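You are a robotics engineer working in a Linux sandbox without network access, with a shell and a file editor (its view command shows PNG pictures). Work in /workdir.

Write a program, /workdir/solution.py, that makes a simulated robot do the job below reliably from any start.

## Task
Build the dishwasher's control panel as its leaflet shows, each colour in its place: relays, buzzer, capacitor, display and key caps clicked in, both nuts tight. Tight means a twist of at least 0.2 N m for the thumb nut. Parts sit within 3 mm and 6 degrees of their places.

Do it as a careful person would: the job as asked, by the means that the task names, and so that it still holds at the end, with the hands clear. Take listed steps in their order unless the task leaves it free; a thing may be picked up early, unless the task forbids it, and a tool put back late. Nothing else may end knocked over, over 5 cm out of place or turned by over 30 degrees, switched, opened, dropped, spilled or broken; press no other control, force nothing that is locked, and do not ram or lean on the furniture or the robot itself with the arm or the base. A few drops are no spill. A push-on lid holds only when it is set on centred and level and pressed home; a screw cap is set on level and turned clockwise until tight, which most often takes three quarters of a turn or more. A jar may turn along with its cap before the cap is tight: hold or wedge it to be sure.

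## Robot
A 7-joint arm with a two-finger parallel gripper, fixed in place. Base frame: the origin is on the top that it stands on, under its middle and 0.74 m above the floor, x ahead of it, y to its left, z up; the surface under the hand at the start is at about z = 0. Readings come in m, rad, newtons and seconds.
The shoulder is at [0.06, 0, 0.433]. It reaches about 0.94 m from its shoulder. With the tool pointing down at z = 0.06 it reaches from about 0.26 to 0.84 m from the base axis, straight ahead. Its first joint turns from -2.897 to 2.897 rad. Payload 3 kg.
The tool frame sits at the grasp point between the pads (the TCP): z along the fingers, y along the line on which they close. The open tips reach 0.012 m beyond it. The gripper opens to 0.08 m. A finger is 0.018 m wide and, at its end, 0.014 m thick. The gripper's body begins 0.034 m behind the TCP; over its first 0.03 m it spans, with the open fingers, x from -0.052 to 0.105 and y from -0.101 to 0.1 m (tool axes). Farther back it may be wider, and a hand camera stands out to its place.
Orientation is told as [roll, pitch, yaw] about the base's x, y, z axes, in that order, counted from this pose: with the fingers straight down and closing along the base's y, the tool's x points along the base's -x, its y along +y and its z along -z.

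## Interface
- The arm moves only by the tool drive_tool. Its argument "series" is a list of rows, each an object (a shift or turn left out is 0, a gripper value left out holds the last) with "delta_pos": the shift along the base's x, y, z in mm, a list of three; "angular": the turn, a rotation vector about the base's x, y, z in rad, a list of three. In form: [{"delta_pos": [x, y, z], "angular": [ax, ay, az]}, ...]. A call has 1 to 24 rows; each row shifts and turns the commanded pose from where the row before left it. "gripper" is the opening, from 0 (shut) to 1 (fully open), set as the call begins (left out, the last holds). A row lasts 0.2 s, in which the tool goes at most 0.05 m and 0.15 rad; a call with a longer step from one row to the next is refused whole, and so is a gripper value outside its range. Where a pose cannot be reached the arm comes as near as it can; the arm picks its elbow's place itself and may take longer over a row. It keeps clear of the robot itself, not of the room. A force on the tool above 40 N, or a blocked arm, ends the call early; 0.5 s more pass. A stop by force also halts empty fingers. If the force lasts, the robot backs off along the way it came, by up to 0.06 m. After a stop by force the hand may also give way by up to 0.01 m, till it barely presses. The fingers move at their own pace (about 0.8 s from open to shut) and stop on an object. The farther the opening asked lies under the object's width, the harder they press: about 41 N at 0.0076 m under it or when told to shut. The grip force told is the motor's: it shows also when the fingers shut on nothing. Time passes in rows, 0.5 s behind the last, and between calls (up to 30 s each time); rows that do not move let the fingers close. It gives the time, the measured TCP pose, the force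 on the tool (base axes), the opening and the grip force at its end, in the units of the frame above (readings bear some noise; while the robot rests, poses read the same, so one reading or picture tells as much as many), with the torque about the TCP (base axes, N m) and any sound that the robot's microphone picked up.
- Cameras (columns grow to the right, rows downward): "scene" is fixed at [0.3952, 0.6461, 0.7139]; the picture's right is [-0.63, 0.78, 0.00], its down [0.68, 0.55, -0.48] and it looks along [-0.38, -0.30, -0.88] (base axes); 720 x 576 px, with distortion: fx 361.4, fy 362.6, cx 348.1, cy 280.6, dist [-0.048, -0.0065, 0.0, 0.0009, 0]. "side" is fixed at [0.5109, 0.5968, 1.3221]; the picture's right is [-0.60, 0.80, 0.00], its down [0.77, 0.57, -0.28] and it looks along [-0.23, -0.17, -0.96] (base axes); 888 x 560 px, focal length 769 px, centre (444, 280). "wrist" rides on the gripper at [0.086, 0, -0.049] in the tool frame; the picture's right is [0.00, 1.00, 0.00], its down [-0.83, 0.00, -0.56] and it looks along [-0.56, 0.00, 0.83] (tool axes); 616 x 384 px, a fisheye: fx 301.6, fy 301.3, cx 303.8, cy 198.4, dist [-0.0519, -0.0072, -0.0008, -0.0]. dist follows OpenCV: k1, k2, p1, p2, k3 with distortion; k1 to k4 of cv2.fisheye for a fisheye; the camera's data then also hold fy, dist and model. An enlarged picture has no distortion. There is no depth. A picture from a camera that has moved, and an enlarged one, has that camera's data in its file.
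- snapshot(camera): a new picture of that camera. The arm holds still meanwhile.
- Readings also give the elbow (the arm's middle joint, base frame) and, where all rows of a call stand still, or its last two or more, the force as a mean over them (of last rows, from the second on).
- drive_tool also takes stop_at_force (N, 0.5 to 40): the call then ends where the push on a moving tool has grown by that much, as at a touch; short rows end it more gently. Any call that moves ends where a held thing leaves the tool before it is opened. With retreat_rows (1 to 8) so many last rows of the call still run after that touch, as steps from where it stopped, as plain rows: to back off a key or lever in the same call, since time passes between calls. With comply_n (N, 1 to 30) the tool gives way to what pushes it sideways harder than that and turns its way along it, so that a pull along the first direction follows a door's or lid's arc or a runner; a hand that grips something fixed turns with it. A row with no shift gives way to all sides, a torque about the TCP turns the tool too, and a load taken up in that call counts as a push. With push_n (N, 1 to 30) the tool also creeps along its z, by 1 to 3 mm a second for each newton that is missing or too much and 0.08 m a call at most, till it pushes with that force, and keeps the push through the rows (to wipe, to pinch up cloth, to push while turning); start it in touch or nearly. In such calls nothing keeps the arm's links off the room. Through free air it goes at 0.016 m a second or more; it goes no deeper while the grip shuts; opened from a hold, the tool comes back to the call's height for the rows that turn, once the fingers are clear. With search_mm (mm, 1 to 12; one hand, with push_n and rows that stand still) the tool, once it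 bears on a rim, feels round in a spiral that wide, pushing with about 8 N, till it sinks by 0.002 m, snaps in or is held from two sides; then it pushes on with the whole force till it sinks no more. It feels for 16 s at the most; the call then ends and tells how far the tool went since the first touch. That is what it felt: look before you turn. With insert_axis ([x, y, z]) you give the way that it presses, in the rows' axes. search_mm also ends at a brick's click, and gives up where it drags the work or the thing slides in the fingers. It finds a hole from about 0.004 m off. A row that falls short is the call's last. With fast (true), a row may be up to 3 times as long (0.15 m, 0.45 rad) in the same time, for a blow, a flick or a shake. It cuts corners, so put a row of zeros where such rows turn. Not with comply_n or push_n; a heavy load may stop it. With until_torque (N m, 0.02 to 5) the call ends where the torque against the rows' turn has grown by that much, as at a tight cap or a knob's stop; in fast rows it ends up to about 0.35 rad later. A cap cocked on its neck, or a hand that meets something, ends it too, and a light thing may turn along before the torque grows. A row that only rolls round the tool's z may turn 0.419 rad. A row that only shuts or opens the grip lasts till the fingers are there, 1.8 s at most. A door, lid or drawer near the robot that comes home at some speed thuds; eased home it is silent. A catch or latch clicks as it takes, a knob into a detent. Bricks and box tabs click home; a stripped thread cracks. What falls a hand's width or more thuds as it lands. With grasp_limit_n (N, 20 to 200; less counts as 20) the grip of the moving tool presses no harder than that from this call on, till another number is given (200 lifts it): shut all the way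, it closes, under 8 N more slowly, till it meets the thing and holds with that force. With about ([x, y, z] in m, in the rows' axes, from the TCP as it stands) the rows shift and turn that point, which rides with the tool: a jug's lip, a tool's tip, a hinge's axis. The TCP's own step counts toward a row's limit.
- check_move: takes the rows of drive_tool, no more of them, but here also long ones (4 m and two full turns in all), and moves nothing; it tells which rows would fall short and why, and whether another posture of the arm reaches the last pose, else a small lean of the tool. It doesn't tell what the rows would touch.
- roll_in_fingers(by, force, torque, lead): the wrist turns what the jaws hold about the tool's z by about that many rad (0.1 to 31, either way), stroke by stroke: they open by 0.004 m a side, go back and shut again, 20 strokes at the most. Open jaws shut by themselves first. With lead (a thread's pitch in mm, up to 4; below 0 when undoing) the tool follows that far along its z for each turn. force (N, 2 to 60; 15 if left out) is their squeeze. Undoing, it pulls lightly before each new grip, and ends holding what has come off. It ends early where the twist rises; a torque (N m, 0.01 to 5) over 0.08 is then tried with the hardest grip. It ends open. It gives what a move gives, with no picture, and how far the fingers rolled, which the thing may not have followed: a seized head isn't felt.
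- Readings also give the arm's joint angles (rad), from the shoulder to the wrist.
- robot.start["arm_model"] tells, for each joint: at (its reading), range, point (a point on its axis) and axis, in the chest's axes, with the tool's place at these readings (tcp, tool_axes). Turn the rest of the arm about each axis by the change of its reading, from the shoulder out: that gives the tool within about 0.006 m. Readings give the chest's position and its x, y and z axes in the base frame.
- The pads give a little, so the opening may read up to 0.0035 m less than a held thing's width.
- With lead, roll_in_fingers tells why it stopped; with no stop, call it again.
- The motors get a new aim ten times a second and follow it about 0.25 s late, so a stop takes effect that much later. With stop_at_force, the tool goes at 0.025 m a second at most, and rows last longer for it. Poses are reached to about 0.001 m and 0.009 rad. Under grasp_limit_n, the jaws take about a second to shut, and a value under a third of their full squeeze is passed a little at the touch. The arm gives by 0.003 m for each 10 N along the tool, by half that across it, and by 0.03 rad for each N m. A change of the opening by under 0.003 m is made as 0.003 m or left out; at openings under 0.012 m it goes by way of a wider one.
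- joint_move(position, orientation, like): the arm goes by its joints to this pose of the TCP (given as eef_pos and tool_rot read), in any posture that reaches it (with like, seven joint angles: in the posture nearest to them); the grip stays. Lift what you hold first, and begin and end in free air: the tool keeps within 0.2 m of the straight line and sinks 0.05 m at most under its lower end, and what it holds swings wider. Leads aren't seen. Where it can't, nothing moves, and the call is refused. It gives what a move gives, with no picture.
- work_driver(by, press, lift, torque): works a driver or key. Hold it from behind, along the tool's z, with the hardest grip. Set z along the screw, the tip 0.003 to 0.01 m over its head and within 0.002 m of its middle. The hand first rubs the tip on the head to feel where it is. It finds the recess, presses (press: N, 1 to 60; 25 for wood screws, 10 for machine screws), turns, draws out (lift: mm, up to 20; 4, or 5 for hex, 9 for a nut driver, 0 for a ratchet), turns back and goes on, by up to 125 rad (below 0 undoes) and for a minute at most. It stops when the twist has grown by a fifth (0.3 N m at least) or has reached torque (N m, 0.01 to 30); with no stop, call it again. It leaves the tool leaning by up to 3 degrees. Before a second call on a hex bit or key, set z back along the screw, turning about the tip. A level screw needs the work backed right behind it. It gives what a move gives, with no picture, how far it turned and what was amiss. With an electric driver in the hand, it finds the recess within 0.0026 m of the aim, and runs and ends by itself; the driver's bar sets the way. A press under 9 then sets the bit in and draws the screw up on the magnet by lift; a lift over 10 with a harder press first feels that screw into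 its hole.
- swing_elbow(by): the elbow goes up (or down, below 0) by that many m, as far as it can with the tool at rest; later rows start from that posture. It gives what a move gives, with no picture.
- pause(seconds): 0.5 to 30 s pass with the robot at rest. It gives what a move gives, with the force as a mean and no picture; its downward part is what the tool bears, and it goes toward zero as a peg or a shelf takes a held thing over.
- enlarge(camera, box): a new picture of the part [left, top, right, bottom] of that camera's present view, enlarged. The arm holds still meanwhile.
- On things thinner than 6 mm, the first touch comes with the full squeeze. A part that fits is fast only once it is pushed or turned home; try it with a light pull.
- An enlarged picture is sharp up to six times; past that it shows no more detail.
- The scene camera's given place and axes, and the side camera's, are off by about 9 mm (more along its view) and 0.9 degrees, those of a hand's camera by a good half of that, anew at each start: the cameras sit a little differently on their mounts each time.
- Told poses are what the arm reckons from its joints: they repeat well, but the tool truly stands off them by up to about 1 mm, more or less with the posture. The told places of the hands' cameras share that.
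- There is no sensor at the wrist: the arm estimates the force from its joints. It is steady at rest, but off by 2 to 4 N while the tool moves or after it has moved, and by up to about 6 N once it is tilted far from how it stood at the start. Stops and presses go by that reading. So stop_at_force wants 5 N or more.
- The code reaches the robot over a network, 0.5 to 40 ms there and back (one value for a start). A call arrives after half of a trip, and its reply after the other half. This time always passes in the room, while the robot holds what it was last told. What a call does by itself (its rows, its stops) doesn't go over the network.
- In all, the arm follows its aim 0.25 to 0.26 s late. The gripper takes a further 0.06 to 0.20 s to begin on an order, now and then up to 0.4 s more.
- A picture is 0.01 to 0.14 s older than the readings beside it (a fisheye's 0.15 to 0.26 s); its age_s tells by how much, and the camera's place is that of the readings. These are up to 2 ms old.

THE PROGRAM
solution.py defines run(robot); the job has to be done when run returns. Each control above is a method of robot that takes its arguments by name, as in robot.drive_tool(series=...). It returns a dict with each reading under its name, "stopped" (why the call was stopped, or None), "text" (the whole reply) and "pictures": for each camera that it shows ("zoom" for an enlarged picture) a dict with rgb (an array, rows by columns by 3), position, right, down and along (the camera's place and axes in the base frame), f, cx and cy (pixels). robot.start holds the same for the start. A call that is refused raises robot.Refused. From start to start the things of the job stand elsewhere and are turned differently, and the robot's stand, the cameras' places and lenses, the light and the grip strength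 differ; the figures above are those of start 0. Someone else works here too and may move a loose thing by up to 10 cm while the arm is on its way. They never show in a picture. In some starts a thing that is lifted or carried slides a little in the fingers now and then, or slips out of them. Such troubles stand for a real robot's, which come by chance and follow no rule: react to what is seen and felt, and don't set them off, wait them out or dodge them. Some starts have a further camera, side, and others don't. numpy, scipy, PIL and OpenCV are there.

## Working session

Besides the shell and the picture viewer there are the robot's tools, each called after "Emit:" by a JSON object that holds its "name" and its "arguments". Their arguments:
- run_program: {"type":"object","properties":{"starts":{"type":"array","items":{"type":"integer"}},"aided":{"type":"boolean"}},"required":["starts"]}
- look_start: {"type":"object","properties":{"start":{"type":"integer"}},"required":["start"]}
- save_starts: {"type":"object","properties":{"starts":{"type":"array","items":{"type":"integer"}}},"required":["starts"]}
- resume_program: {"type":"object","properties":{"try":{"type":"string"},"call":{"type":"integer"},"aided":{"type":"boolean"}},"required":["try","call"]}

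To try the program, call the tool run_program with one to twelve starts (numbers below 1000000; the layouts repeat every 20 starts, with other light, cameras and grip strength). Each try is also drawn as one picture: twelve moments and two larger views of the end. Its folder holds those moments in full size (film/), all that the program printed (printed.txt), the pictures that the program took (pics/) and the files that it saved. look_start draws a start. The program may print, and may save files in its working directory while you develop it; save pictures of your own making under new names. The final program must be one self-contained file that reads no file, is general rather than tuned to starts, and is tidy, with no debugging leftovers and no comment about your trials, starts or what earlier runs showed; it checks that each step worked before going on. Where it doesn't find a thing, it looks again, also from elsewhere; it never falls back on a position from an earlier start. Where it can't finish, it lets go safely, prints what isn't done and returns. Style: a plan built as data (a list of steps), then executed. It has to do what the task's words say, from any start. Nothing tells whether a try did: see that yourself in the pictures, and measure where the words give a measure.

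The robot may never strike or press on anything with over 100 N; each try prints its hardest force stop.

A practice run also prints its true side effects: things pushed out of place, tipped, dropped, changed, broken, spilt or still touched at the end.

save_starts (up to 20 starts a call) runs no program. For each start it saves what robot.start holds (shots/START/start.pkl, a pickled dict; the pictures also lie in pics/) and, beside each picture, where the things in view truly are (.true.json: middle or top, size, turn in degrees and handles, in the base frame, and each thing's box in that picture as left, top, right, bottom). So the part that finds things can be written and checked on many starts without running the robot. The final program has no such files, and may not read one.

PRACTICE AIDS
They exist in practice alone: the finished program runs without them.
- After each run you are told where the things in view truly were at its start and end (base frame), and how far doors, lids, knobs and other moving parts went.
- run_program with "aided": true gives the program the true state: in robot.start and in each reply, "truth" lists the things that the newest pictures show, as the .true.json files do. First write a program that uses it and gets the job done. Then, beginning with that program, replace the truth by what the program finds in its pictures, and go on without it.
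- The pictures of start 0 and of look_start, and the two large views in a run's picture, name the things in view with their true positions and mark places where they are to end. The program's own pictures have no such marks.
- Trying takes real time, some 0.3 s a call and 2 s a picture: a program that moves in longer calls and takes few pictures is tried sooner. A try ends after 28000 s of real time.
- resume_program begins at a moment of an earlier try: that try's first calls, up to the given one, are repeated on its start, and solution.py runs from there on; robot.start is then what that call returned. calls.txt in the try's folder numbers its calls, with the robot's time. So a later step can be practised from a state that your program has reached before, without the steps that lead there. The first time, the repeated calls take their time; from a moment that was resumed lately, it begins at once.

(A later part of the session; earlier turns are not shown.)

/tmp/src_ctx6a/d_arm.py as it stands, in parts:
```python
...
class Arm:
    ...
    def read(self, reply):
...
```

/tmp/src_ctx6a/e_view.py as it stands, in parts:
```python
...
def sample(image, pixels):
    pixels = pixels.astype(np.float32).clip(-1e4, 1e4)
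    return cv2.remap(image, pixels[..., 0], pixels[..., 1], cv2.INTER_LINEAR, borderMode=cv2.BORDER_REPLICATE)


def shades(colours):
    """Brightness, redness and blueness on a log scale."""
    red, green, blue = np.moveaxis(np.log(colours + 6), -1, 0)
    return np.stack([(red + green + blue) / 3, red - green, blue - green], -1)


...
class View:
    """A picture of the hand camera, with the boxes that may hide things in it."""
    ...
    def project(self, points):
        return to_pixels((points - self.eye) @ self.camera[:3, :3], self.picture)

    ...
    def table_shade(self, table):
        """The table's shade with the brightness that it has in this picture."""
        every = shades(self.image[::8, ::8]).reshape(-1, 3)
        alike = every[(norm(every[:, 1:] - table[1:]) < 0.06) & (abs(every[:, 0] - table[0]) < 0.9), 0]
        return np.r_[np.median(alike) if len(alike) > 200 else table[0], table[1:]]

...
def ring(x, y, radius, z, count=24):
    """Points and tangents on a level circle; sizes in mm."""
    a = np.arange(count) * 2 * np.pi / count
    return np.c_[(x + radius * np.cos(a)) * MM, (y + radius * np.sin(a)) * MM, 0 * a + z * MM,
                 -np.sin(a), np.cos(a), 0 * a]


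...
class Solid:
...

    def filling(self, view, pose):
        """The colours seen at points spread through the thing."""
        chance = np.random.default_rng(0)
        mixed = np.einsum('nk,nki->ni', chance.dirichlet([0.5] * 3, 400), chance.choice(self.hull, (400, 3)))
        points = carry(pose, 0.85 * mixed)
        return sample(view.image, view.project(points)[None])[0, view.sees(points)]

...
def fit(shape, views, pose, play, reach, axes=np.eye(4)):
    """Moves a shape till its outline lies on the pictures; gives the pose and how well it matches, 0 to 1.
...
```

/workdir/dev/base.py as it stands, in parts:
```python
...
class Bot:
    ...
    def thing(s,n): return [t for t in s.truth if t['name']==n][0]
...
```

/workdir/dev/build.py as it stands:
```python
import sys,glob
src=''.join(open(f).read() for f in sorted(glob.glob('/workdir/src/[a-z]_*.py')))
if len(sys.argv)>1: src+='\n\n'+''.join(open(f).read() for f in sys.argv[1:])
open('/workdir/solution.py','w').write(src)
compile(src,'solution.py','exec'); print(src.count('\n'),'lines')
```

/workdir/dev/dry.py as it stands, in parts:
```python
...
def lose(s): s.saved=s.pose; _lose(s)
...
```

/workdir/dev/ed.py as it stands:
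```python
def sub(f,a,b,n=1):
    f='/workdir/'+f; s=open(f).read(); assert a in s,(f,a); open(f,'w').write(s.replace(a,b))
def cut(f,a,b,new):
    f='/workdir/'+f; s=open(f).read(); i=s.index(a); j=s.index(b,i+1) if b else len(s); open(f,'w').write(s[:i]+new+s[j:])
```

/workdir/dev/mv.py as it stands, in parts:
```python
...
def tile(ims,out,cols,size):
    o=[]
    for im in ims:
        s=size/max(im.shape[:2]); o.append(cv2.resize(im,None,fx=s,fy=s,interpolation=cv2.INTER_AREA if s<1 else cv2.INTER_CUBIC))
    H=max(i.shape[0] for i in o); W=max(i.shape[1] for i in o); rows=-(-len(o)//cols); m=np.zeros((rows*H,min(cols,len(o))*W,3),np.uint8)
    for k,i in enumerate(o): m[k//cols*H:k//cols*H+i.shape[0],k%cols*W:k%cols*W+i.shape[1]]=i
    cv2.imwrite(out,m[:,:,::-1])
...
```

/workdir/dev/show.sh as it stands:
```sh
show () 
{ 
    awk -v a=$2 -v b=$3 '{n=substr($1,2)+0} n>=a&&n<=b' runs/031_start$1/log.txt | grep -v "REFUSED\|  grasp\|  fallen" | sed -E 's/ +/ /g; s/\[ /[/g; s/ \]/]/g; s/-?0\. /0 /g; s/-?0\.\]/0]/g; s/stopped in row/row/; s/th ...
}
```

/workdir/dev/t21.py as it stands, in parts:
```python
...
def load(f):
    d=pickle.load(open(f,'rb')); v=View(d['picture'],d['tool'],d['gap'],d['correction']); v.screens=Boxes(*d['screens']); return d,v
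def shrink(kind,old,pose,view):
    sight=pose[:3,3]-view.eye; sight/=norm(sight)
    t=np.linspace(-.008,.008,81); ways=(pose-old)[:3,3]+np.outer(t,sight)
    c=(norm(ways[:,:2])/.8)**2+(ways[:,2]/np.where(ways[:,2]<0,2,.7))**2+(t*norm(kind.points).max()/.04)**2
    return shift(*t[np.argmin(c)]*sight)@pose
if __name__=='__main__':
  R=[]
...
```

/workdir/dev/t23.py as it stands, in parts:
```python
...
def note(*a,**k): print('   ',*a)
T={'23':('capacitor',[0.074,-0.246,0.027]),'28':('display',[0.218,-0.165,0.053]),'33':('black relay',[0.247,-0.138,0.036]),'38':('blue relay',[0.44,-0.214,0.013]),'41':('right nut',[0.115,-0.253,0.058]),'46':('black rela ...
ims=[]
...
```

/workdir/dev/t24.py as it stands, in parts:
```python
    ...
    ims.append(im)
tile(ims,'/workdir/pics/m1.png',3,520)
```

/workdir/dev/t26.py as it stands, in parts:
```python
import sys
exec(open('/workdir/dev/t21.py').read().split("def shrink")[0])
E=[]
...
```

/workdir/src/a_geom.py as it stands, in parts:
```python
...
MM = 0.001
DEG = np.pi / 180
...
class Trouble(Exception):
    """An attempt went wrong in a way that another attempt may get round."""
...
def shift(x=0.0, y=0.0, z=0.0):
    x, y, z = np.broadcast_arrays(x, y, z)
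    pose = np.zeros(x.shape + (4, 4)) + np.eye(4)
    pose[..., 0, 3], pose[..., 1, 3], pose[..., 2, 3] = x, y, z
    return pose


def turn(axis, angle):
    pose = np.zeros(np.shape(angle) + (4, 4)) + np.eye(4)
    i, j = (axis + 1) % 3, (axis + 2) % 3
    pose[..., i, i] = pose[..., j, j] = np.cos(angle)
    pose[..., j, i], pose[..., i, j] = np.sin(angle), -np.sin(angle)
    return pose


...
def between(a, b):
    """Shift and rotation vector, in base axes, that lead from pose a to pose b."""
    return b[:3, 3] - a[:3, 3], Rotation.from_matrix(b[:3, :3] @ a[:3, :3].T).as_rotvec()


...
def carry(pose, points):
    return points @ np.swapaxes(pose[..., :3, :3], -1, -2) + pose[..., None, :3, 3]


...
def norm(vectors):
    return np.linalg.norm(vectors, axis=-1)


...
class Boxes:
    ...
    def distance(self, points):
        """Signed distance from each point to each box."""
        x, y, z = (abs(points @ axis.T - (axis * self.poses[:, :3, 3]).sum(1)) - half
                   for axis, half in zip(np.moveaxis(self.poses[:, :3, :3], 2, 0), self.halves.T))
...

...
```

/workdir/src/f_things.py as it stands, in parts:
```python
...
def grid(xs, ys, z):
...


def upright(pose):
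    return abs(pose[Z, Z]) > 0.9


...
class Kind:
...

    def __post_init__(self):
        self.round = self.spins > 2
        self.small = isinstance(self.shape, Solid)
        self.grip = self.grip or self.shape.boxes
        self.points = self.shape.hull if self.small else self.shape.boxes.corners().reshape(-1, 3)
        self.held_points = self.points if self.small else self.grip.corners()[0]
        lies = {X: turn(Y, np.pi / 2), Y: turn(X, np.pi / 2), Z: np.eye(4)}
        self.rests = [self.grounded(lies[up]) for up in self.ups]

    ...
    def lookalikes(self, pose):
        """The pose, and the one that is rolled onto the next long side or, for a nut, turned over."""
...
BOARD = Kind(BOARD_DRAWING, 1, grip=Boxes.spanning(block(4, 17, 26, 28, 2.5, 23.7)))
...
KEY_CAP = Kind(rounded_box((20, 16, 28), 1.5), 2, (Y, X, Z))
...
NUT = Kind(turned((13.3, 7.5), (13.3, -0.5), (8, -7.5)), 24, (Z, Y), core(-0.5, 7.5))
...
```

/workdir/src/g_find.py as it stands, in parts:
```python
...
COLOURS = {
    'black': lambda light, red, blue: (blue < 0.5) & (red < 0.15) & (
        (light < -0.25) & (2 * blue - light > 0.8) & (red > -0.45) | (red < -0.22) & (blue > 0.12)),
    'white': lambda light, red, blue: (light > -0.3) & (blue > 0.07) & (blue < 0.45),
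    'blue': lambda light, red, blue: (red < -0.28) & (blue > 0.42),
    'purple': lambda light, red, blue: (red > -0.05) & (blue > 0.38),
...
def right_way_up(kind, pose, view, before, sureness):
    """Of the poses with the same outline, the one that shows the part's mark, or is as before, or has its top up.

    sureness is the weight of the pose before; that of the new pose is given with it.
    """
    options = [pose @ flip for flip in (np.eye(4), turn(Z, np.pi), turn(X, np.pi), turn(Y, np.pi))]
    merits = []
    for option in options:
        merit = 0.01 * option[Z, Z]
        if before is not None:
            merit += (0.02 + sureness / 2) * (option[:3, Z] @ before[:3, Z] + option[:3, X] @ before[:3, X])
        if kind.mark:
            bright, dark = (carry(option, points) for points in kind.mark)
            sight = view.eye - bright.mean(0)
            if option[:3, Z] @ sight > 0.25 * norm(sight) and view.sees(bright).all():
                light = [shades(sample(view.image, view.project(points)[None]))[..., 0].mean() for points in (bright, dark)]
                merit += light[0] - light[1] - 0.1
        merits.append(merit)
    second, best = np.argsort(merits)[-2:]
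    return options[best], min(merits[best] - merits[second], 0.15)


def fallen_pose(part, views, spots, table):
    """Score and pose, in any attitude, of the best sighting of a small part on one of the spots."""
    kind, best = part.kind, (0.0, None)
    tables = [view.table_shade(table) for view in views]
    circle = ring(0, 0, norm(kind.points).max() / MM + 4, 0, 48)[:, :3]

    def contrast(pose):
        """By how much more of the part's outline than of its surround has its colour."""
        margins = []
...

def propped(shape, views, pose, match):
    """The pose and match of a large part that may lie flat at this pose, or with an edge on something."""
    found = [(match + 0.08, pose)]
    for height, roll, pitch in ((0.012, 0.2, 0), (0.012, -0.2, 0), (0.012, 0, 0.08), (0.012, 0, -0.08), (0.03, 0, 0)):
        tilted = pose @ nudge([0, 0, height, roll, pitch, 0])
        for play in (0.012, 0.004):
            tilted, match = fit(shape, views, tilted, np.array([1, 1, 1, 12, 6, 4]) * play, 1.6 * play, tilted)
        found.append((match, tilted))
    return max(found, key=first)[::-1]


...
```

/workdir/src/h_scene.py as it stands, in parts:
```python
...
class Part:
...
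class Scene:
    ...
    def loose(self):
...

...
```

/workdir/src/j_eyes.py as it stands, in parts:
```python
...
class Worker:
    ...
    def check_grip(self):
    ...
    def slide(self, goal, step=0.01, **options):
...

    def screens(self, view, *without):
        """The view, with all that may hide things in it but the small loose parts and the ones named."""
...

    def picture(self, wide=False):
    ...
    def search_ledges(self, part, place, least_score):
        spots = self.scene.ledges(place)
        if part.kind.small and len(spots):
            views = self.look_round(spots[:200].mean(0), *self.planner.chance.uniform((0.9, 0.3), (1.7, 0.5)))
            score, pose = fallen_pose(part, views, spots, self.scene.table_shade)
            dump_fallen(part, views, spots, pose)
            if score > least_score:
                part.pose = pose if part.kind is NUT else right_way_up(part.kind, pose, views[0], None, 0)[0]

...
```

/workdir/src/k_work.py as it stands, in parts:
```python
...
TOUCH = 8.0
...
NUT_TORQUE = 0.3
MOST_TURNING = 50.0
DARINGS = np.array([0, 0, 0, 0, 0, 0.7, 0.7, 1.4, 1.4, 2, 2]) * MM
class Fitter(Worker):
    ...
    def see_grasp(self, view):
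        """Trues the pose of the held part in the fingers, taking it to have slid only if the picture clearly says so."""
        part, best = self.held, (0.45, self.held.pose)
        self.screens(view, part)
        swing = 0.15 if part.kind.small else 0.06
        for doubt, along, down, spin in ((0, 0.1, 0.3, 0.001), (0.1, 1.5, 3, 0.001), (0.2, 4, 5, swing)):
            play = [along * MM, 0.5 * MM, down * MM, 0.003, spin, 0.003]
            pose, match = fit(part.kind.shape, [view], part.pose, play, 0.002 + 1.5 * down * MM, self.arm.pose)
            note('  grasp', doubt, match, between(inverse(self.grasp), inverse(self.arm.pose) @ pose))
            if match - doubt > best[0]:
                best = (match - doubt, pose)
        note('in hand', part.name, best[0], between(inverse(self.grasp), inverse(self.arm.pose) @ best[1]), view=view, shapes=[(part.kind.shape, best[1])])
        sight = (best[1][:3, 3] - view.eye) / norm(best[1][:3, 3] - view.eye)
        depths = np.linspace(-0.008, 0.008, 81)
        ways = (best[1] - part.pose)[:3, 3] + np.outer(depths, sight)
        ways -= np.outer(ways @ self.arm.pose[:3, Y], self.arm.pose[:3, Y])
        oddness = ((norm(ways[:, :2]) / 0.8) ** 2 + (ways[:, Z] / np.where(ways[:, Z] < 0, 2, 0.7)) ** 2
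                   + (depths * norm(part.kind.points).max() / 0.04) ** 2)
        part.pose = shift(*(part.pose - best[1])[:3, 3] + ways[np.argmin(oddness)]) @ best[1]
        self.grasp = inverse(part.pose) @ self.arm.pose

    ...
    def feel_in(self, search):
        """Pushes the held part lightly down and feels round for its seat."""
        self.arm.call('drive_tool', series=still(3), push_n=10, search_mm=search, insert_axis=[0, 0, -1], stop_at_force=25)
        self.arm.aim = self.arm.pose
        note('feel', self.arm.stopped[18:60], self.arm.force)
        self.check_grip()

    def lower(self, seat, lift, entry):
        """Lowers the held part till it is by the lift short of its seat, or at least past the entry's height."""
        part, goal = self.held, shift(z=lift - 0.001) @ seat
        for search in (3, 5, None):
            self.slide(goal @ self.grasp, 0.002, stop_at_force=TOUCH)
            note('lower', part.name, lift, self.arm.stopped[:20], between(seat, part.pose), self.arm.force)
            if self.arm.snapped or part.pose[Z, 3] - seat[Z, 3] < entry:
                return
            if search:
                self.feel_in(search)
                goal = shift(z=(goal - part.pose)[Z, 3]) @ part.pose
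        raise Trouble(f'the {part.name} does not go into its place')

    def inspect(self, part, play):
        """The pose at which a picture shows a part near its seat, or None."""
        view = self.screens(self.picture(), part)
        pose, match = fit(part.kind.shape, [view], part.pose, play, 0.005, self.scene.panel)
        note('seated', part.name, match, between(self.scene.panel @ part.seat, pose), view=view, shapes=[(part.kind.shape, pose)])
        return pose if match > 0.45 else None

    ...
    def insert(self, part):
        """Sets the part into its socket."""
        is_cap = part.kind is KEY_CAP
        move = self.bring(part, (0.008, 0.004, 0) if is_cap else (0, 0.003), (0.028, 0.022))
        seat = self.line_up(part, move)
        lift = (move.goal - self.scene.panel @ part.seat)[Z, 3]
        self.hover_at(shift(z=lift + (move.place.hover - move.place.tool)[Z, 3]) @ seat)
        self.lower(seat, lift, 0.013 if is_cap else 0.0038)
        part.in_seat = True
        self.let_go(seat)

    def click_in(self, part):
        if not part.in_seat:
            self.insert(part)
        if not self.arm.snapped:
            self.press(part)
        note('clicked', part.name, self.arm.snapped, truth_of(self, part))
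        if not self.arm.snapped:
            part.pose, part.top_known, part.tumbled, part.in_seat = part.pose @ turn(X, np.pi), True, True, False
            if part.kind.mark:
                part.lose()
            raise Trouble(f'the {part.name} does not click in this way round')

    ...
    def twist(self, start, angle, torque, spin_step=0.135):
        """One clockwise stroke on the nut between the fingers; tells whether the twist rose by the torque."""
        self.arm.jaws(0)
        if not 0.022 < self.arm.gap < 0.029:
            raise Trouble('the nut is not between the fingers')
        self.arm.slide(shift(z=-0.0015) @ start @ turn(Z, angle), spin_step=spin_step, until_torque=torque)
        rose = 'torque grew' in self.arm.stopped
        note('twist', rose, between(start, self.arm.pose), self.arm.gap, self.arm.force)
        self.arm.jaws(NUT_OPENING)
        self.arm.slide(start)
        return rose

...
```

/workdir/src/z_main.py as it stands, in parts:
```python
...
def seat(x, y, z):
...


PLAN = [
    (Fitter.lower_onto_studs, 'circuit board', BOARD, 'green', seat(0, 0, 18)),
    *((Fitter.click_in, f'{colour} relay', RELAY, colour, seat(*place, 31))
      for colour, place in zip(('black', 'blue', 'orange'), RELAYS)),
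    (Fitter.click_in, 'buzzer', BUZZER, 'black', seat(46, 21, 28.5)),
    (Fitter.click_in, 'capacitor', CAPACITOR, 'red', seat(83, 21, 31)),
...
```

```bash
cd /workdir && python3 dev/build.py && cat > dev/t27.py <<'E'
import sys
exec(open('/workdir/dev/t21.py').read().split("def shrink")[0])
sys.path.insert(0,'/workdir/dev'); from mv import tile
def loadf(f):
    d=pickle.load(open(f,'rb')); V=[]
    for pic,tool,gap,sp,sh in d['views']:
        v=View(pic,tool,gap,d['correction']); v.screens=Boxes(sp,sh); V.append(v)
    return d,V
if __name__=='__main__':
  ims=[]
  for s,k,c in (('33',2,[.182,-.157,.066]),('33',5,[.182,-.157,.066]),('28',10,[.149,-.161,.057])):
    d,V=loadf(f'runs/031_start{s}/f{k:03d}.pkl'); c=np.array(c); row=[[],[]]
    for v in V:
        sh=shades(v.image)-v.table_shade(d['table']); p=np.rint(v.project(c)).astype(int).clip(70,530)
        fas=carry(d['panel'],grid(np.arange(-100,101,10),(36,42),51)); F=shades(sample(v.image,v.project(fas)[None])[0])-v.table_shade(d['table'])
        C=sh[p[1]-6:p[1]+7,p[0]-6:p[0]+7].reshape(-1,3)
        print(s,k,'fascia',np.median(F,0),F.std(0),'cap',np.median(C,0),C.std(0))
        w=np.s_[p[1]-70:p[1]+70,p[0]-70:p[0]+70]
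        row[0].append(v.picture['rgb'][w]); row[1].append(np.uint8(np.clip(128+(sh[w][...,2:]-np.median(F,0)[2])*700,0,255)).repeat(3,2))
    ims+=row[0]+row[1]
  tile(ims,'/workdir/pics/m1.png',6,240)
E
python3 dev/t27.py
```

```text
2012 lines
33 2 fascia [ 0.05 -0.12  0.21] [0.08 0.01 0.01] cap [-0.61 -0.12  0.24] [0.36 0.02 0.02]
33 2 fascia [ 0.13 -0.12  0.22] [0.06 0.01 0.01] cap [-0.58 -0.13  0.23] [0.19 0.01 0.03]
33 2 fascia [ 0.09 -0.12  0.22] [0.06 0.01 0.01] cap [-0.34 -0.12  0.24] [0.34 0.02 0.02]
33 5 fascia [ 0.04 -0.12  0.22] [0.07 0.01 0.01] cap [ 0.02 -0.11  0.2 ] [0.21 0.01 0.02]
33 5 fascia [ 0.11 -0.12  0.22] [0.06 0.01 0.01] cap [-0.59 -0.14  0.23] [0.19 0.01 0.02]
33 5 fascia [ 0.06 -0.13  0.22] [0.07 0.01 0.01] cap [ 0.23 -0.11  0.2 ] [0.03 0.01 0.01]
28 10 fascia [ 0.06 -0.12  0.23] [0.08 0.01 0.01] cap [ 0.22 -0.1   0.19] [0.02 0.   0.01]
28 10 fascia [ 0.12 -0.13  0.24] [0.07 0.01 0.01] cap [ 0.25 -0.11  0.2 ] [0.03 0.   0.  ]
28 10 fascia [ 0.1  -0.13  0.24] [0.28 0.03 0.03] cap [ 0.26 -0.11  0.2 ] [0.01 0.   0.  ]
```

View /workdir/pics/m1.png

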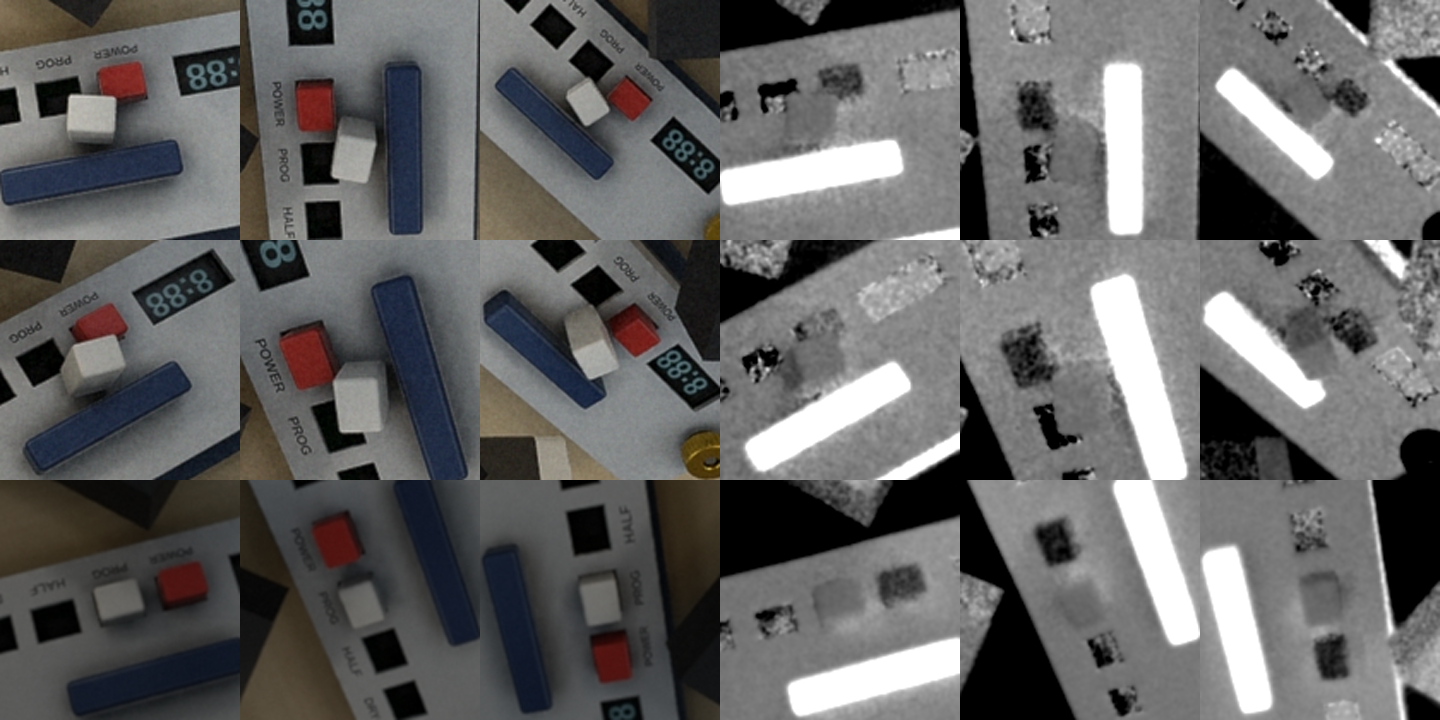

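```bash
cd /workdir && PYTHONPATH=dev python3 - <<'E'
from ed import *
cut('src/g_find.py','def fallen_pose(','def propped(','''def fallen_pose(part, views, spots, seat, table):
    """Score and pose, in any attitude, of the best sighting of a small part on one of the spots or in its seat."""
    kind, is_member = part.kind, COLOURS[part.colour]
    tables = [view.table_shade(table) for view in views]
    circle = ring(0, 0, norm(kind.points).max() / MM + 4, 0, 48)[:, :3]

    def contrast(pose):
        """How far the part's colour fills its outline and stays out of the surround; white must outshine that."""
        margins = []
        for view, shade in zip(views, tables):
            filling, surround = kind.shape.filling(view, pose), sample(view.image, view.project(pose[:3, 3] + circle)[None])[0]
            if len(filling) > 60:
                filling, surround = (shades(filling) - shade).T, (shades(surround) - shade).T
                inside, outside = is_member(*filling), is_member(*surround)
                if part.colour == 'white' and outside.any():
                    margins.append(1.3 * np.mean(inside & (filling[0] > np.percentile(surround[0, outside], 75) + 0.05)))
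                else:
                    margins.append(inside.mean() - outside.mean())
        return min(margins) if len(margins) > 1 else 0

    def trued(pose, play, swing=60):
        pose, match = fit(kind.shape, views, pose, [play] * 3 + [swing * play] * 3, 1.5 * play)
        return match * min(contrast(pose) / 0.6, 1), pose

    best = max((trued(shift(z=lift) @ seat, 0.002, 15) for lift in (0, 0.004, 0.008)), key=first)
    note('  fallen seat', best[0], contrast(best[1]), between(seat, best[1]))
    contrasts = np.array([max(contrast(shift(*spot) @ rest) for rest in kind.rests) for spot in spots])
    lies = [turn(Z, yaw * DEG) @ lie for rest in kind.rests for lie in kind.lookalikes(rest)[:1 + (kind is NUT)]
            for yaw in np.arange(0, 180, 180 if kind.round and upright(rest) else 45)]
    for k in np.argsort(-contrasts)[:8]:
        if contrasts[k] < 0.2 or best[0] > 0.75:
            break
        found = max((trued(shift(*spots[k]) @ lie, 0.005) for lie in lies), key=first)
        for play in (0.005, 0.005, 0.002, 0.002):
            found = max(found, trued(found[1], play), key=first)
        note('  fallen', part.name, spots[k] * 1000, contrasts[k], found[0], contrast(found[1]), found[1][:3, 3] * 1000)
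        best = max(best, found, key=first)
    return best


''')
sub('src/j_eyes.py',"fallen_pose(part, views, spots, self.scene.table_shade)","fallen_pose(part, views, spots, self.scene.panel @ part.seat, self.scene.table_shade)")
E
python3 dev/build.py; cat > dev/t28.py <<'E'
import sys,time
exec(open('/workdir/dev/t27.py').read().split("if __name__")[0])
from multiprocessing import Pool
N=[]
def note(*a,**k): N.append(a)
KEY={'display':'display','capacitor':'capacitor','right nut':'nut','left nut':'nut'}
def one(f):
    d,V=loadf(f); st=[s for s in PLAN if s[1]==d['name']][0]; part=Part(*st[1:]); part.tumbled=True; N.clear(); t=time.time()
    sc,pose=fallen_pose(part,V,d['spots'],d['panel']@part.seat,d['table'])
    T=[x for x in d['truth'] if KEY.get(d['name'],d['name']) in x['name']]; T=min(T,key=lambda x:norm(np.array(x['centre'])-pose[:3,3])) if T else None
    return '%s %s %-14s score %.2f seat %.2f c %.2f'%(f[14:16],f[-7:-4],d['name'],sc,N[0][1],N[0][2])+(f' err {(pose[:3,3]-T["centre"])*1000} z {T["centre"][2]} tilt {T.get("tilt")} up {pose[Z,:3]}' if T else ' absent')+' %.0fs'%(time.time()-t)
np.set_printoptions(precision=1)
if __name__=='__main__':
    F=[f'runs/031_start{a[:2]}/f{int(a[3:]):03d}.pkl' for a in sys.argv[1:]]
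    with Pool(2) as p:
        for r in p.imap(one,F): print(re.sub(' +',' ',r),flush=True)
E
OMP_NUM_THREADS=1 OPENBLAS_NUM_THREADS=1 timeout 570 python3 dev/t28.py 33:2 33:4 33:5 28:10 28:11 28:13 23:24 23:26 23:3 23:4 23:7 28:1 28:2 28:4 28:5 28:7 28:9 28:25 28:27 33:1 38:1 38:3 46:1 46:2
```

```text
2018 lines
33 002 white key cap score 0.84 seat 0.00 c 0.00 err [-0.1 0.4 -1.3] z 0.064 tilt 180 up [-0. 0. 1.] 54s
33 004 white key cap score 0.78 seat 0.00 c 0.00 err [0.3 0.8 0.3] z 0.064 tilt 180 up [0. 0. 1.] 60s
33 005 white key cap score 0.25 seat 0.00 c 0.00 err [-2.8 8.9 10.4] z 0.064 tilt 180 up [-0.9 -0.2 0.4] 27s
28 010 white key cap score 0.74 seat 0.74 c 1.18 err [ 82.7 102.2 -1.2] z 0.047 tilt 180 up [ 0.6 -0.5 0.6] 81s
28 011 white key cap score 0.81 seat 0.68 c 1.14 err [ 81. 100.3 1.2] z 0.047 tilt 180 up [-0.4 0.9 -0.3] 51s
28 013 white key cap score 0.78 seat 0.59 c 1.07 err [82.1 97.5 5.4] z 0.047 tilt 180 up [-0.1 1. 0.1] 62s
23 024 white key cap score 0.76 seat 0.00 c 0.00 err [119.5 52.3 42.9] z 0.008 tilt 90 up [-0.9 0.4 0. ] 53s
23 026 white key cap score 0.71 seat 0.00 c 0.00 err [121.4 56. 39.1] z 0.008 tilt 90 up [-0.4 0.9 -0. ] 68s
23 003 display score 0.49 seat 0.49 c 0.56 err [-0.4 1. -1. ] z 0.036 tilt 7 up [-0. 0. 1.] 68s
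23 004 display score 0.33 seat 0.32 c 0.31 err [-74. 83.5 75.9] z 0.036 tilt 7 up [-0.2 -0. 1. ] 72s
23 007 display score 0.41 seat 0.30 c 0.35 err [-0.1 -1.9 -8.8] z 0.036 tilt 7 up [0.2 1. 0.1] 73s
28 001 display score 0.61 seat -0.05 c -0.11 err [-0.7 -0.7 -0.7] z 0.039 tilt 64 up [-0.1 0.4 0.9] 71s
28 002 display score 0.48 seat -0.07 c -0.12 err [ 1.2 -2.2 1.4] z 0.039 tilt 64 up [-0.1 0. 1. ] 72s
28 004 display score 0.60 seat 0.60 c 0.50 err [-0.6 0.2 0.2] z 0.032 tilt 180 up [0. 0. 1.] 70s
28 005 display score 0.35 seat 0.35 c 0.45 err [-0.4 -0.8 2.6] z 0.032 tilt 180 up [ 0. -0. 1.] 71s
28 007 right nut score 0.70 seat -0.03 c -0.15 err [-2.3 0.4 -0.4] z 0.058 tilt 0 up [-0.2 0.1 1. ] 46s
28 009 red key cap score 0.89 seat 0.00 c 0.00 err [-1.3 -0.2 0.1] z 0.059 tilt 180 up [-0. 0.1 1. ] 47s
28 025 yellow key cap score 0.78 seat 0.78 c 1.00 err [-1.3 -0.3 0.4] z 0.047 tilt 180 up [0. 0. 1.] 44s
```

```bash
cd /workdir && PYTHONPATH=dev python3 - <<'E'
from ed import *
sub('src/g_find.py','''    best = max((trued(shift(z=lift) @ seat''','''    def loose(pose, play):
        score, pose = trued(pose, play)
        return score * (views[0].screens.distance(pose[:3, 3]).min() > 0.004), pose

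    if len(views) < 2:
        return 0.0, None
    best = max((trued(shift(z=lift) @ seat''')
sub('src/g_find.py',"found = max((trued(shift(*spots[k]) @ lie, 0.005) for lie in lies), key=first)","found = max((loose(shift(*spots[k]) @ lie, 0.005) for lie in lies), key=first)")
sub('src/g_find.py',"found = max(found, trued(found[1], play), key=first)","found = max(found, loose(found[1], play), key=first)")
sub('src/e_view.py','''    def filling(self, view, pose):
        """The colours seen at points spread through the thing."""
        chance = np.random.default_rng(0)
        mixed = np.einsum('nk,nki->ni', chance.dirichlet([0.5] * 3, 400), chance.choice(self.hull, (400, 3)))
        points = carry(pose, 0.85 * mixed)
''','''    def __post_init__(self):
        chance = np.random.default_rng(0)
        self.inner = 0.85 * np.einsum('nk,nki->ni', chance.dirichlet([0.5] * 3, 400), chance.choice(self.hull, (400, 3)))

    def filling(self, view, pose):
        """The colours seen at points spread through the thing."""
        points = carry(pose, self.inner)
''')
sub('src/g_find.py','''    sureness is the weight of the pose before; that of the new pose is given with it.''','''    sureness is the weight of the heading before; that of the new heading is given with the pose.''')
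sub('src/g_find.py',"merit += (0.02 + sureness / 2) * (option[:3, Z] @ before[:3, Z] + option[:3, X] @ before[:3, X])","merit += 0.02 * option[:3, Z] @ before[:3, Z] + (0.02 + sureness / 2) * option[:3, X] @ before[:3, X]")
sub('src/g_find.py','''    second, best = np.argsort(merits)[-2:]
    return options[best], min(merits[best] - merits[second], 0.15)''','''    best = np.argmax(merits)
    return options[best], np.clip(merits[best] - merits[best ^ 1] - 0.04, 0, 0.15)''')
sub('src/k_work.py','''            if part.kind.mark:
                part.lose()
''','')
sub('src/k_work.py','''part.pose, part.top_known, part.tumbled, part.in_seat = part.pose @ turn(X, np.pi), True, True, False
''','''part.top_known, part.tumbled, part.in_seat = True, True, False
            if not part.kind.mark:
                part.pose = part.pose @ turn(X, np.pi)
''')
cut('src/k_work.py','    def lower(self','    def inspect','''    def lower(self, seat, lift, entry):
        """Lowers the held part till it is by the lift short of its seat, or at least past the entry's height."""
        part, goal = self.held, shift(z=lift - 0.001) @ seat
        for search in (3, 5, None):
            self.slide(goal @ self.grasp, 0.002, stop_at_force=TOUCH)
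            note('lower', part.name, lift, self.arm.stopped[:20], between(seat, part.pose), self.arm.force)
            if self.arm.snapped or part.pose[Z, 3] - seat[Z, 3] < entry:
                return
            if search:
                above = shift(z=0.004) @ self.arm.pose
                if self.feel_in(search):
                    goal = shift(z=(goal - part.pose)[Z, 3]) @ part.pose
                else:
                    self.slide(shift(z=(above - self.arm.pose)[Z, 3]) @ self.arm.pose)
                    self.slide(above)
        raise Trouble(f'the {part.name} does not go into its place')

''')
sub('src/k_work.py','''        """Pushes the held part lightly down and feels round for its seat."""''','''        """Pushes the held part lightly down and feels round for its seat; tells whether something held it."""''')
sub('src/k_work.py','''        note('feel', self.arm.stopped[18:60], self.arm.force)
        self.check_grip()
''','''        note('feel', self.arm.stopped[18:60], self.arm.force)
        self.check_grip()
        return bool(self.arm.stopped)
''')
sub('src/k_work.py','''        self.lower(seat, lift, 0.013 if is_cap else 0.0038)
''','''        self.lower(seat, lift, 0.013 if is_cap else 0.0038)
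        if not (is_cap or self.arm.snapped or self.feel_in(3)):
            raise Trouble(f'the {part.name} is not in its socket')
        note('down', between(seat, part.pose), self.arm.snapped)
''')
sub('src/k_work.py',"tells whether the twist rose by the torque.","tells whether the twist soon rose by the torque.")
sub('src/k_work.py',"rose = 'torque grew' in self.arm.stopped\n","rose = 'torque grew' in self.arm.stopped and norm(between(start, self.arm.pose)[1]) < TIGHT_PLAY\n")
sub('src/k_work.py',"MOST_TURNING = 50.0","TIGHT_PLAY = 35 * DEG\nMOST_TURNING = 65.0")
E
python3 dev/build.py; cat > /tmp/t.py <<'E'
exec(open('/workdir/dev/t21.py').read().split("def shrink")[0])
for f in ('n003','n004'):
  d,v=load(f'runs/031_start33/{f}.pkl'); print([(t['centre'],t.get('tilt')) for t in d['truth'] if 'board' in t['name']])
  for a,dn,sp in ((4,5,.06),(4,5,.15),(2,3,.15)):
    p,m=fit(BOARD.shape,[v],d['poses'][0],[a*MM,.5*MM,dn*MM,.003,sp,.003],.002+1.5*dn*MM,v.tool); print(m,between(d['poses'][0],p)[0]*1000,between(d['poses'][0],p)[1]/DEG)
E
python3 /tmp/t.py; grep "  grasp" runs/031_start33/log.txt | head -3;  OMP_NUM_THREADS=1 OPENBLAS_NUM_THREADS=1 timeout 500 python3 dev/t28.py 33:2 28:10 28:11 28:13 23:24 23:26 33:1 38:1 38:3 46:1 46:2
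```

```text
2035 lines
[([0.176, -0.176, 0.083], 3)]
0.6264197766240498 [ 1.37 -0.65 -1.54] [-2.72 -2.87  0.18]
0.6366919839941898 [ 1.37 -0.64 -1.53] [-2.7  -2.87  0.17]
0.6364932258163992 [ 1.35 -0.63 -1.51] [-2.63 -2.83  0.16]
[([0.442, 0.068, 0.047], 1)]
0.5255053206927847 [ 1.   -0.34  0.33] [-0.92 -1.48  0.22]
0.597007289203317 [ 0.97 -0.16  0.13] [-0.75 -1.42  0.35]
0.6177877077050065 [ 0.96 -0.14  0.11] [-0.74 -1.43  0.34]
c46    grasp 0 0.4243 [-0.1 -0.5  0.2]mm [ 0.2  0.  -0.2]deg
c46    grasp 0.1 0.3088 [-1.4  0.7  1.3]mm [ 0.2  0.  -0.3]deg
c46    grasp 0.2 0.6264 [ 1.4 -0.5  1.5]mm [ 0.1  4.  -0.2]deg
33 002 white key cap score 0.84 seat 0.00 c 0.00 err [-0.1 0.4 -1.3] z 0.064 tilt 180 up [-0. 0. 1.] 50s
28 010 white key cap score 0.74 seat 0.74 c 1.18 err [-1.5 0.1 0.9] z 0.047 tilt 180 up [-0. 0. 1.] 80s
28 011 white key cap score 0.76 seat 0.68 c 1.14 err [82.1 95.3 10.4] z 0.047 tilt 180 up [-1. 0. 0.3] 65s
28 013 white key cap score 0.59 seat 0.59 c 1.07 err [-1.8 0.5 -0.1] z 0.047 tilt 180 up [0. 0. 1.] 81s
23 024 white key cap score 0.22 seat 0.00 c 0.00 err [118.4 50.2 47.6] z 0.008 tilt 90 up [ 0.3 -0.5 0.8] 62s
23 026 white key cap score 0.17 seat 0.00 c 0.00 err [111.4 52.5 48.8] z 0.008 tilt 90 up [-1. 0.3 0. ] 68s
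33 001 black relay score 0.73 seat -0.10 c -0.16 err [-0.1 0.6 -0.4] z 0.036 tilt 0 up [0. 0. 1.] 61s
38 001 blue relay score 0.00 seat 0.00 c 0.00 err [-172.4 0.8 18.7] z 0.014 tilt 90 up [ 0. -0. 1.] 26s
38 003 purple key cap score 0.87 seat -0.00 c -0.26 err [-0.5 0.6 0.1] z 0.064 tilt 180 up [ 0. -0. 1.] 45s
46 001 black relay score 0.80 seat -0.07 c -0.12 err [ 1. -1.2 0.7] z 0.036 tilt 0 up [ 0. -0. 1.] 24s
46 002 red key cap score 0.90 seat -0.00 c -0.14 err [ 0.6 -1. 0.8] z 0.064 tilt 0 up [ 0. -0. 1.] 30s
```

```bash
cd /workdir && PYTHONPATH=dev python3 - <<'E'
from ed import *
sub('src/g_find.py','''                if part.colour == 'white' and outside.any():
                    margins.append(1.3 * np.mean(inside & (filling[0] > np.percentile(surround[0, outside], 75) + 0.05)))
                else:
                    margins.append(inside.mean() - outside.mean())
''','''                if part.colour == 'white':
                    level = np.percentile(surround[0, outside], 75) if outside.mean() > 0.35 else np.inf
                    margins.append(1.3 * np.mean(inside & (filling[0] > level + 0.05)))
                else:
                    margins.append(inside.mean() - outside.mean())
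''')
sub('src/k_work.py','''        swing = 0.15 if part.kind.small else 0.06
        for doubt, along, down, spin in ((0, 0.1, 0.3, 0.001), (0.1, 1.5, 3, 0.001), (0.2, 4, 5, swing)):
''','''        doubts = np.arange(3) * (0.1 if part.kind.small else 0.05)
        for doubt, (along, down, spin) in zip(doubts, ((0.1, 0.3, 0.001), (1.5, 3, 0.001), (4, 5, 0.15))):
''')
E
python3 dev/build.py; OMP_NUM_THREADS=1 OPENBLAS_NUM_THREADS=1 timeout 500 python3 dev/t28.py 33:2 33:4 33:7 28:10 28:11 28:13 28:14 28:16;  grep -h "  grasp" -A1 runs/031*/log.txt | grep -B3 "in hand \(fascia\|circ\)" | sed -E 's/ +/ /g; s/^c[0-9]+ //; s/\[.*//' | grep -v "^--" | paste - - - - | sed 's/grasp//g'
```

```text
2036 lines
33 002 white key cap score 0.20 seat 0.00 c 0.00 err [-11.3 1.1 -2.8] z 0.064 tilt 180 up [-1. -0. -0.1] 48s
33 004 white key cap score 0.07 seat 0.00 c 0.00 err [115.2 51.8 -1.1] z 0.064 tilt 180 up [ 0. -0. 1.] 51s
33 007 white key cap score 0.15 seat 0.00 c 0.00 err [-7.9 0.7 -4.5] z 0.064 tilt 180 up [0.1 0.9 0.3] 47s
28 010 white key cap score 0.74 seat 0.74 c 1.18 err [-1.5 0.1 0.9] z 0.047 tilt 180 up [-0. 0. 1.] 81s
28 011 white key cap score 0.68 seat 0.68 c 1.14 err [-1.6 0.5 0.5] z 0.047 tilt 180 up [-0. 0. 1.] 79s
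28 013 white key cap score 0.59 seat 0.59 c 1.07 err [-1.8 0.5 -0.1] z 0.047 tilt 180 up [0. 0. 1.] 76s
28 014 white key cap score 0.70 seat 0.70 c 0.79 err [-2. 0.2 0. ] z 0.047 tilt 180 up [-0. 0. 1.] 57s
28 016 white key cap score 0.66 seat 0.66 c 0.95 err [-1.9 0.1 0.9] z 0.047 tilt 180 up [0. 0. 1.] 58s
 0 0.6944 	 0.1 0.6977 	 0.2 0.7024 	#2 in hand circuit board 0.6944 
 0 0.7228 	 0.1 0.7265 	 0.2 0.7344 	#83 in hand fascia 0.7228 
 0 0.6619 	 0.1 0.6566 	 0.2 0.6667 	#3 in hand circuit board 0.6619 
 0 0.6034 	 0.1 0.6932 	 0.2 0.7365 	#59 in hand fascia 0.6034 
 0 0.4243 	 0.1 0.3088 	 0.2 0.6264 	#3 in hand circuit board 0.45 
 0 0.3869 	 0.1 0.4643 	 0.2 0.5255 	#4 in hand circuit board 0.45 
 0 0.6405 	 0.1 0.6478 	 0.2 0.6721 	#6 in hand circuit board 0.6405 
 0 0.6758 	 0.1 0.656 	 0.2 0.6815 	#30 in hand fascia 0.6758 
 0 0.6291 	 0.1 0.6587 	 0.2 0.6664 	#3 in hand circuit board 0.6291 
 0 0.6875 	 0.1 0.7031 	 0.2 0.7315 	#32 in hand fascia 0.6875 
 0 0.6526 	 0.1 0.6593 	 0.2 0.6597 	#4 in hand circuit board 0.6526 
 0 0.5336 	 0.1 0.7214 	 0.2 0.7284 	#2 in hand circuit board 0.6214 
 0 0.792 	 0.1 0.8037 	 0.2 0.8044 	#33 in hand fascia 0.792 
```

```bash
cd /workdir && cat > /tmp/t.py <<'E'
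exec(open('/workdir/dev/t27.py').read().split("if __name__")[0])
circle = ring(0, 0, norm(KEY_CAP.points).max() / MM + 4, 0, 48)[:, :3]
for s,ks,c in (('33',(2,4,5,7),[.182,-.157,.064]),('28',(10,11,13),[.149,-.161,.047]),('28',(10,11,13),[.231,-.066,.057])):
  for k in ks:
    d,V=loadf(f'runs/031_start{s}/f{k:03d}.pkl'); out=[]
    for v in V:
        S=(shades(sample(v.image,v.project(c+circle)[None])[0])-v.table_shade(d['table'])).T; w=COLOURS['white'](*S); g=(S[2]>.07)&(S[2]<.45)&(abs(S[1]+.12)<.1)
        out+=[w.mean(),g.mean(),(S[2]<.07).mean()]
    print(s,k,np.array(out).reshape(-1,3).T.ravel())
E
python3 /tmp/t.py
```

```text
33 2 [0.33 0.25 0.33 0.52 0.48 0.48 0.   0.04 0.  ]
33 4 [0.33 0.23 0.33 0.52 0.44 0.4  0.   0.04 0.  ]
33 5 [0.38 0.31 0.33 0.48 0.5  0.44 0.   0.02 0.02]
33 7 [0.29 0.25 0.35 0.46 0.48 0.48 0.06 0.   0.  ]
28 10 [0.65 0.83 0.69 0.88 0.83 0.9  0.   0.04 0.  ]
28 11 [0.65 0.81 0.73 0.85 0.83 0.88 0.   0.   0.  ]
28 13 [0.65 0.83 0.69 0.88 0.83 0.9  0.   0.02 0.  ]
28 10 [0.29 0.38 0.46 0.31 0.46 0.71 0.69 0.5  0.29]
28 11 [0.29 0.35 0.38 0.31 0.46 0.44 0.69 0.46 0.44]
28 13 [0.29 0.38 0.29 0.31 0.42 0.33 0.69 0.4  0.67]
```

```bash
cd /workdir && PYTHONPATH=dev python3 - <<'E'
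from ed import *
sub('src/g_find.py','''                    level = np.percentile(surround[0, outside], 75) if outside.mean() > 0.35 else np.inf
                    margins.append(1.3 * np.mean(inside & (filling[0] > level + 0.05)))
''','''                    level = np.percentile(surround[0, outside], 75) if outside.any() else np.inf
                    margins.append(np.mean(inside & (filling[0] > level + 0.05)) * (1.3 - 2 * np.mean(surround[2] < 0.07)))
''')
E
python3 dev/build.py; export OMP_NUM_THREADS=1 OPENBLAS_NUM_THREADS=1; timeout 500 python3 dev/t28.py 33:2 33:4 33:7 33:8 28:11 23:24; . dev/show.sh; show 38 120 175 | head -12;  show 46 88 150 | head;  show 33 776 790; show 38 636 660
```

```text
2036 lines
33 002 white key cap score 0.84 seat 0.00 c 0.00 err [-0.1 0.4 -1.3] z 0.064 tilt 180 up [-0. 0. 1.] 47s
33 004 white key cap score 0.78 seat 0.00 c 0.00 err [0.3 0.8 0.3] z 0.064 tilt 180 up [0. 0. 1.] 49s
33 007 white key cap score 0.55 seat 0.00 c 0.00 err [0.2 0.7 0.7] z 0.064 tilt 180 up [-0. 0. 1.] 40s
33 008 white key cap score 0.78 seat 0.00 c 0.00 err [ 0.8 1.4 -0. ] z 0.064 tilt 180 up [0.1 0. 1. ] 43s
28 011 white key cap score 0.68 seat 0.68 c 1.14 err [-1.6 0.5 0.5] z 0.047 tilt 180 up [-0. 0. 1.] 64s
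23 024 white key cap score 0.15 seat 0.00 c 0.00 err [ 42.7 -52.7 53.4] z 0.008 tilt 90 up [-0.2 0.1 1. ] 43s
c120 DROPPING blue relay seat [-102. 43.8 81.8]
c123 TROUBLE the blue relay slipped out of the fingers (test) 188s
c139 #8 ledge blue relay 1 [268. -75.8 13.2]
c144 #9 sight red key cap 0.8526 [271.5 -218. 7.8] [0 1. 0]
c144 #10 sight blue relay 0.7596 [402.1 -143.9 14.] [0 1. 0]
c149 #11 refit blue relay 0.8646 [-0.3 0.3 0.3]mm [0 0 4.3]deg
c153 grip blue relay 0.0199 0.02 [-0.2 -0.1 -0.1]mm [0 -0.1 -0.1]deg
c160 #12 in hand blue relay 0.8837 [1.7 0.2 -1.2]mm [0 0 0]deg
c161 set down blue relay [-0.1 -0.1 -0.5]mm [0 -0.2 0.2]deg 32
c169 #13 sight blue relay 0.8572 [589.5 -113. 10.9] [0 0 1.]
c169 #14 refit blue relay 0.8572 [-5.5 3. 0.4]mm [0 0 -0.3]deg
c173 grip blue relay 0.0271 0.028 [0.5 0.2 -0.3]mm [-0.3 -0.1 -0.2]deg
c88 grip black relay 0.0274 0.028 [-0.1 0.1 0.3]mm [0 0.1 -0.3]deg
c91 STOP joint_move the held thing left the tool; the commanded pose is now the measured one [0.7 -2.4 -0.3]
c91 TROUBLE the black relay slipped out of the fingers 161s
c94 #6 sight black relay 0.8893 [236.5 526.5 10.1] [-1. 0 0]
c99 #7 refit black relay 0.932 [-0.3 -0.4 0.5]mm [0 0 -0.2]deg
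c103 grip black relay 0.0204 0.021 [-0.1 -0.2 0.2]mm [0 -0.2 0]deg
c109 #8 in hand black relay 0.821 [-0.1 -0.8 -0.5]mm [0 0 0]deg
c110 set down black relay [-0.5 0 0.7]mm [0.1 -0.2 0]deg 0
c117 #9 refit black relay 1.007 [-0.2 -1.1 0.4]mm [0 0 0.1]deg
c121 grip black relay 0.0274 0.028 [-0.3 0.6 0.3]mm [0.1 -0.1 0]deg
c778 #54 sight white key cap 0.8124 [126.8 -360.6 7.7] [0 1. 0]
c778 #55 refit white key cap 0.8124 [-0.4 11.4 -2.3]mm [65. 62.2 -0.1]deg
c783 #56 refit white key cap 0.6729 [0.4 1.4 -0.3]mm [0 0 0.3]deg
c786 TROUBLE the hand met something on its way to the white key cap 1175s
c637 #45 refit red key cap 0 [0 0 0]mm [0 0 0]deg
c649 #46 ledge red key cap 2 None
c658 #47 sight red key cap 0.9303 [37.4 -533.5 8.] [0 1. 0]
```

```bash
cd /workdir && cat > dev/t29.py <<'E'
import sys,glob,pickle,re,numpy as np
for r in sys.argv[1:]:
    last=None; log=open(r+'/log.txt').read()
    for f in sorted(glob.glob(r+'/n*.pkl')):
        d=pickle.load(open(f,'rb')); t=[t for t in d['truth'] or [] if 'leaflet' in t['name']]
        if not t: continue
        c=np.array(t[0]['centre']); n=int(f[-7:-4]); call=re.search(r'(c\d+) #%d '%n,log).group(1)
        if last is not None and np.linalg.norm(c-last[0])>.0019: print(r[5:],last[1],last[2],'->',call,d['a'][:2],np.round((c-last[0])*1000))
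        last=(c,call,d['a'][:2])
E
python3 dev/t29.py runs/026_start* runs/031_start*
```

```text
026_start24 c890 ('refit', 'green key cap') -> c948 ('in hand', 'green key cap') [3. 2. 0.]
026_start29 c271 ('in hand', 'left nut') -> c309 ('in hand', 'fascia') [7. 5. 0.]
026_start36 c169 ('refit', 'capacitor') -> c179 ('sight', 'capacitor') [3. 0. 0.]
026_start36 c278 ('in hand', 'display') -> c340 ('in hand', 'fascia') [2. 1. 0.]
031_start23 c95 ('in hand', 'blue relay') -> c117 ('refit', 'orange relay') [4. 0. 0.]
031_start28 c783 ('seated', 'left nut') -> c793 ('sight', 'right nut') [ 1. -5.  0.]
031_start38 c316 ('refit', 'capacitor') -> c329 ('in hand', 'capacitor') [11. -7.  0.]
031_start41 c759 ('refit', 'capacitor') -> c773 ('in hand', 'capacitor') [ -5. -16.   0.]
031_start46 c876 ('in hand', 'yellow key cap') -> c896 ('refit', 'purple key cap') [ 3. -3.  0.]
```

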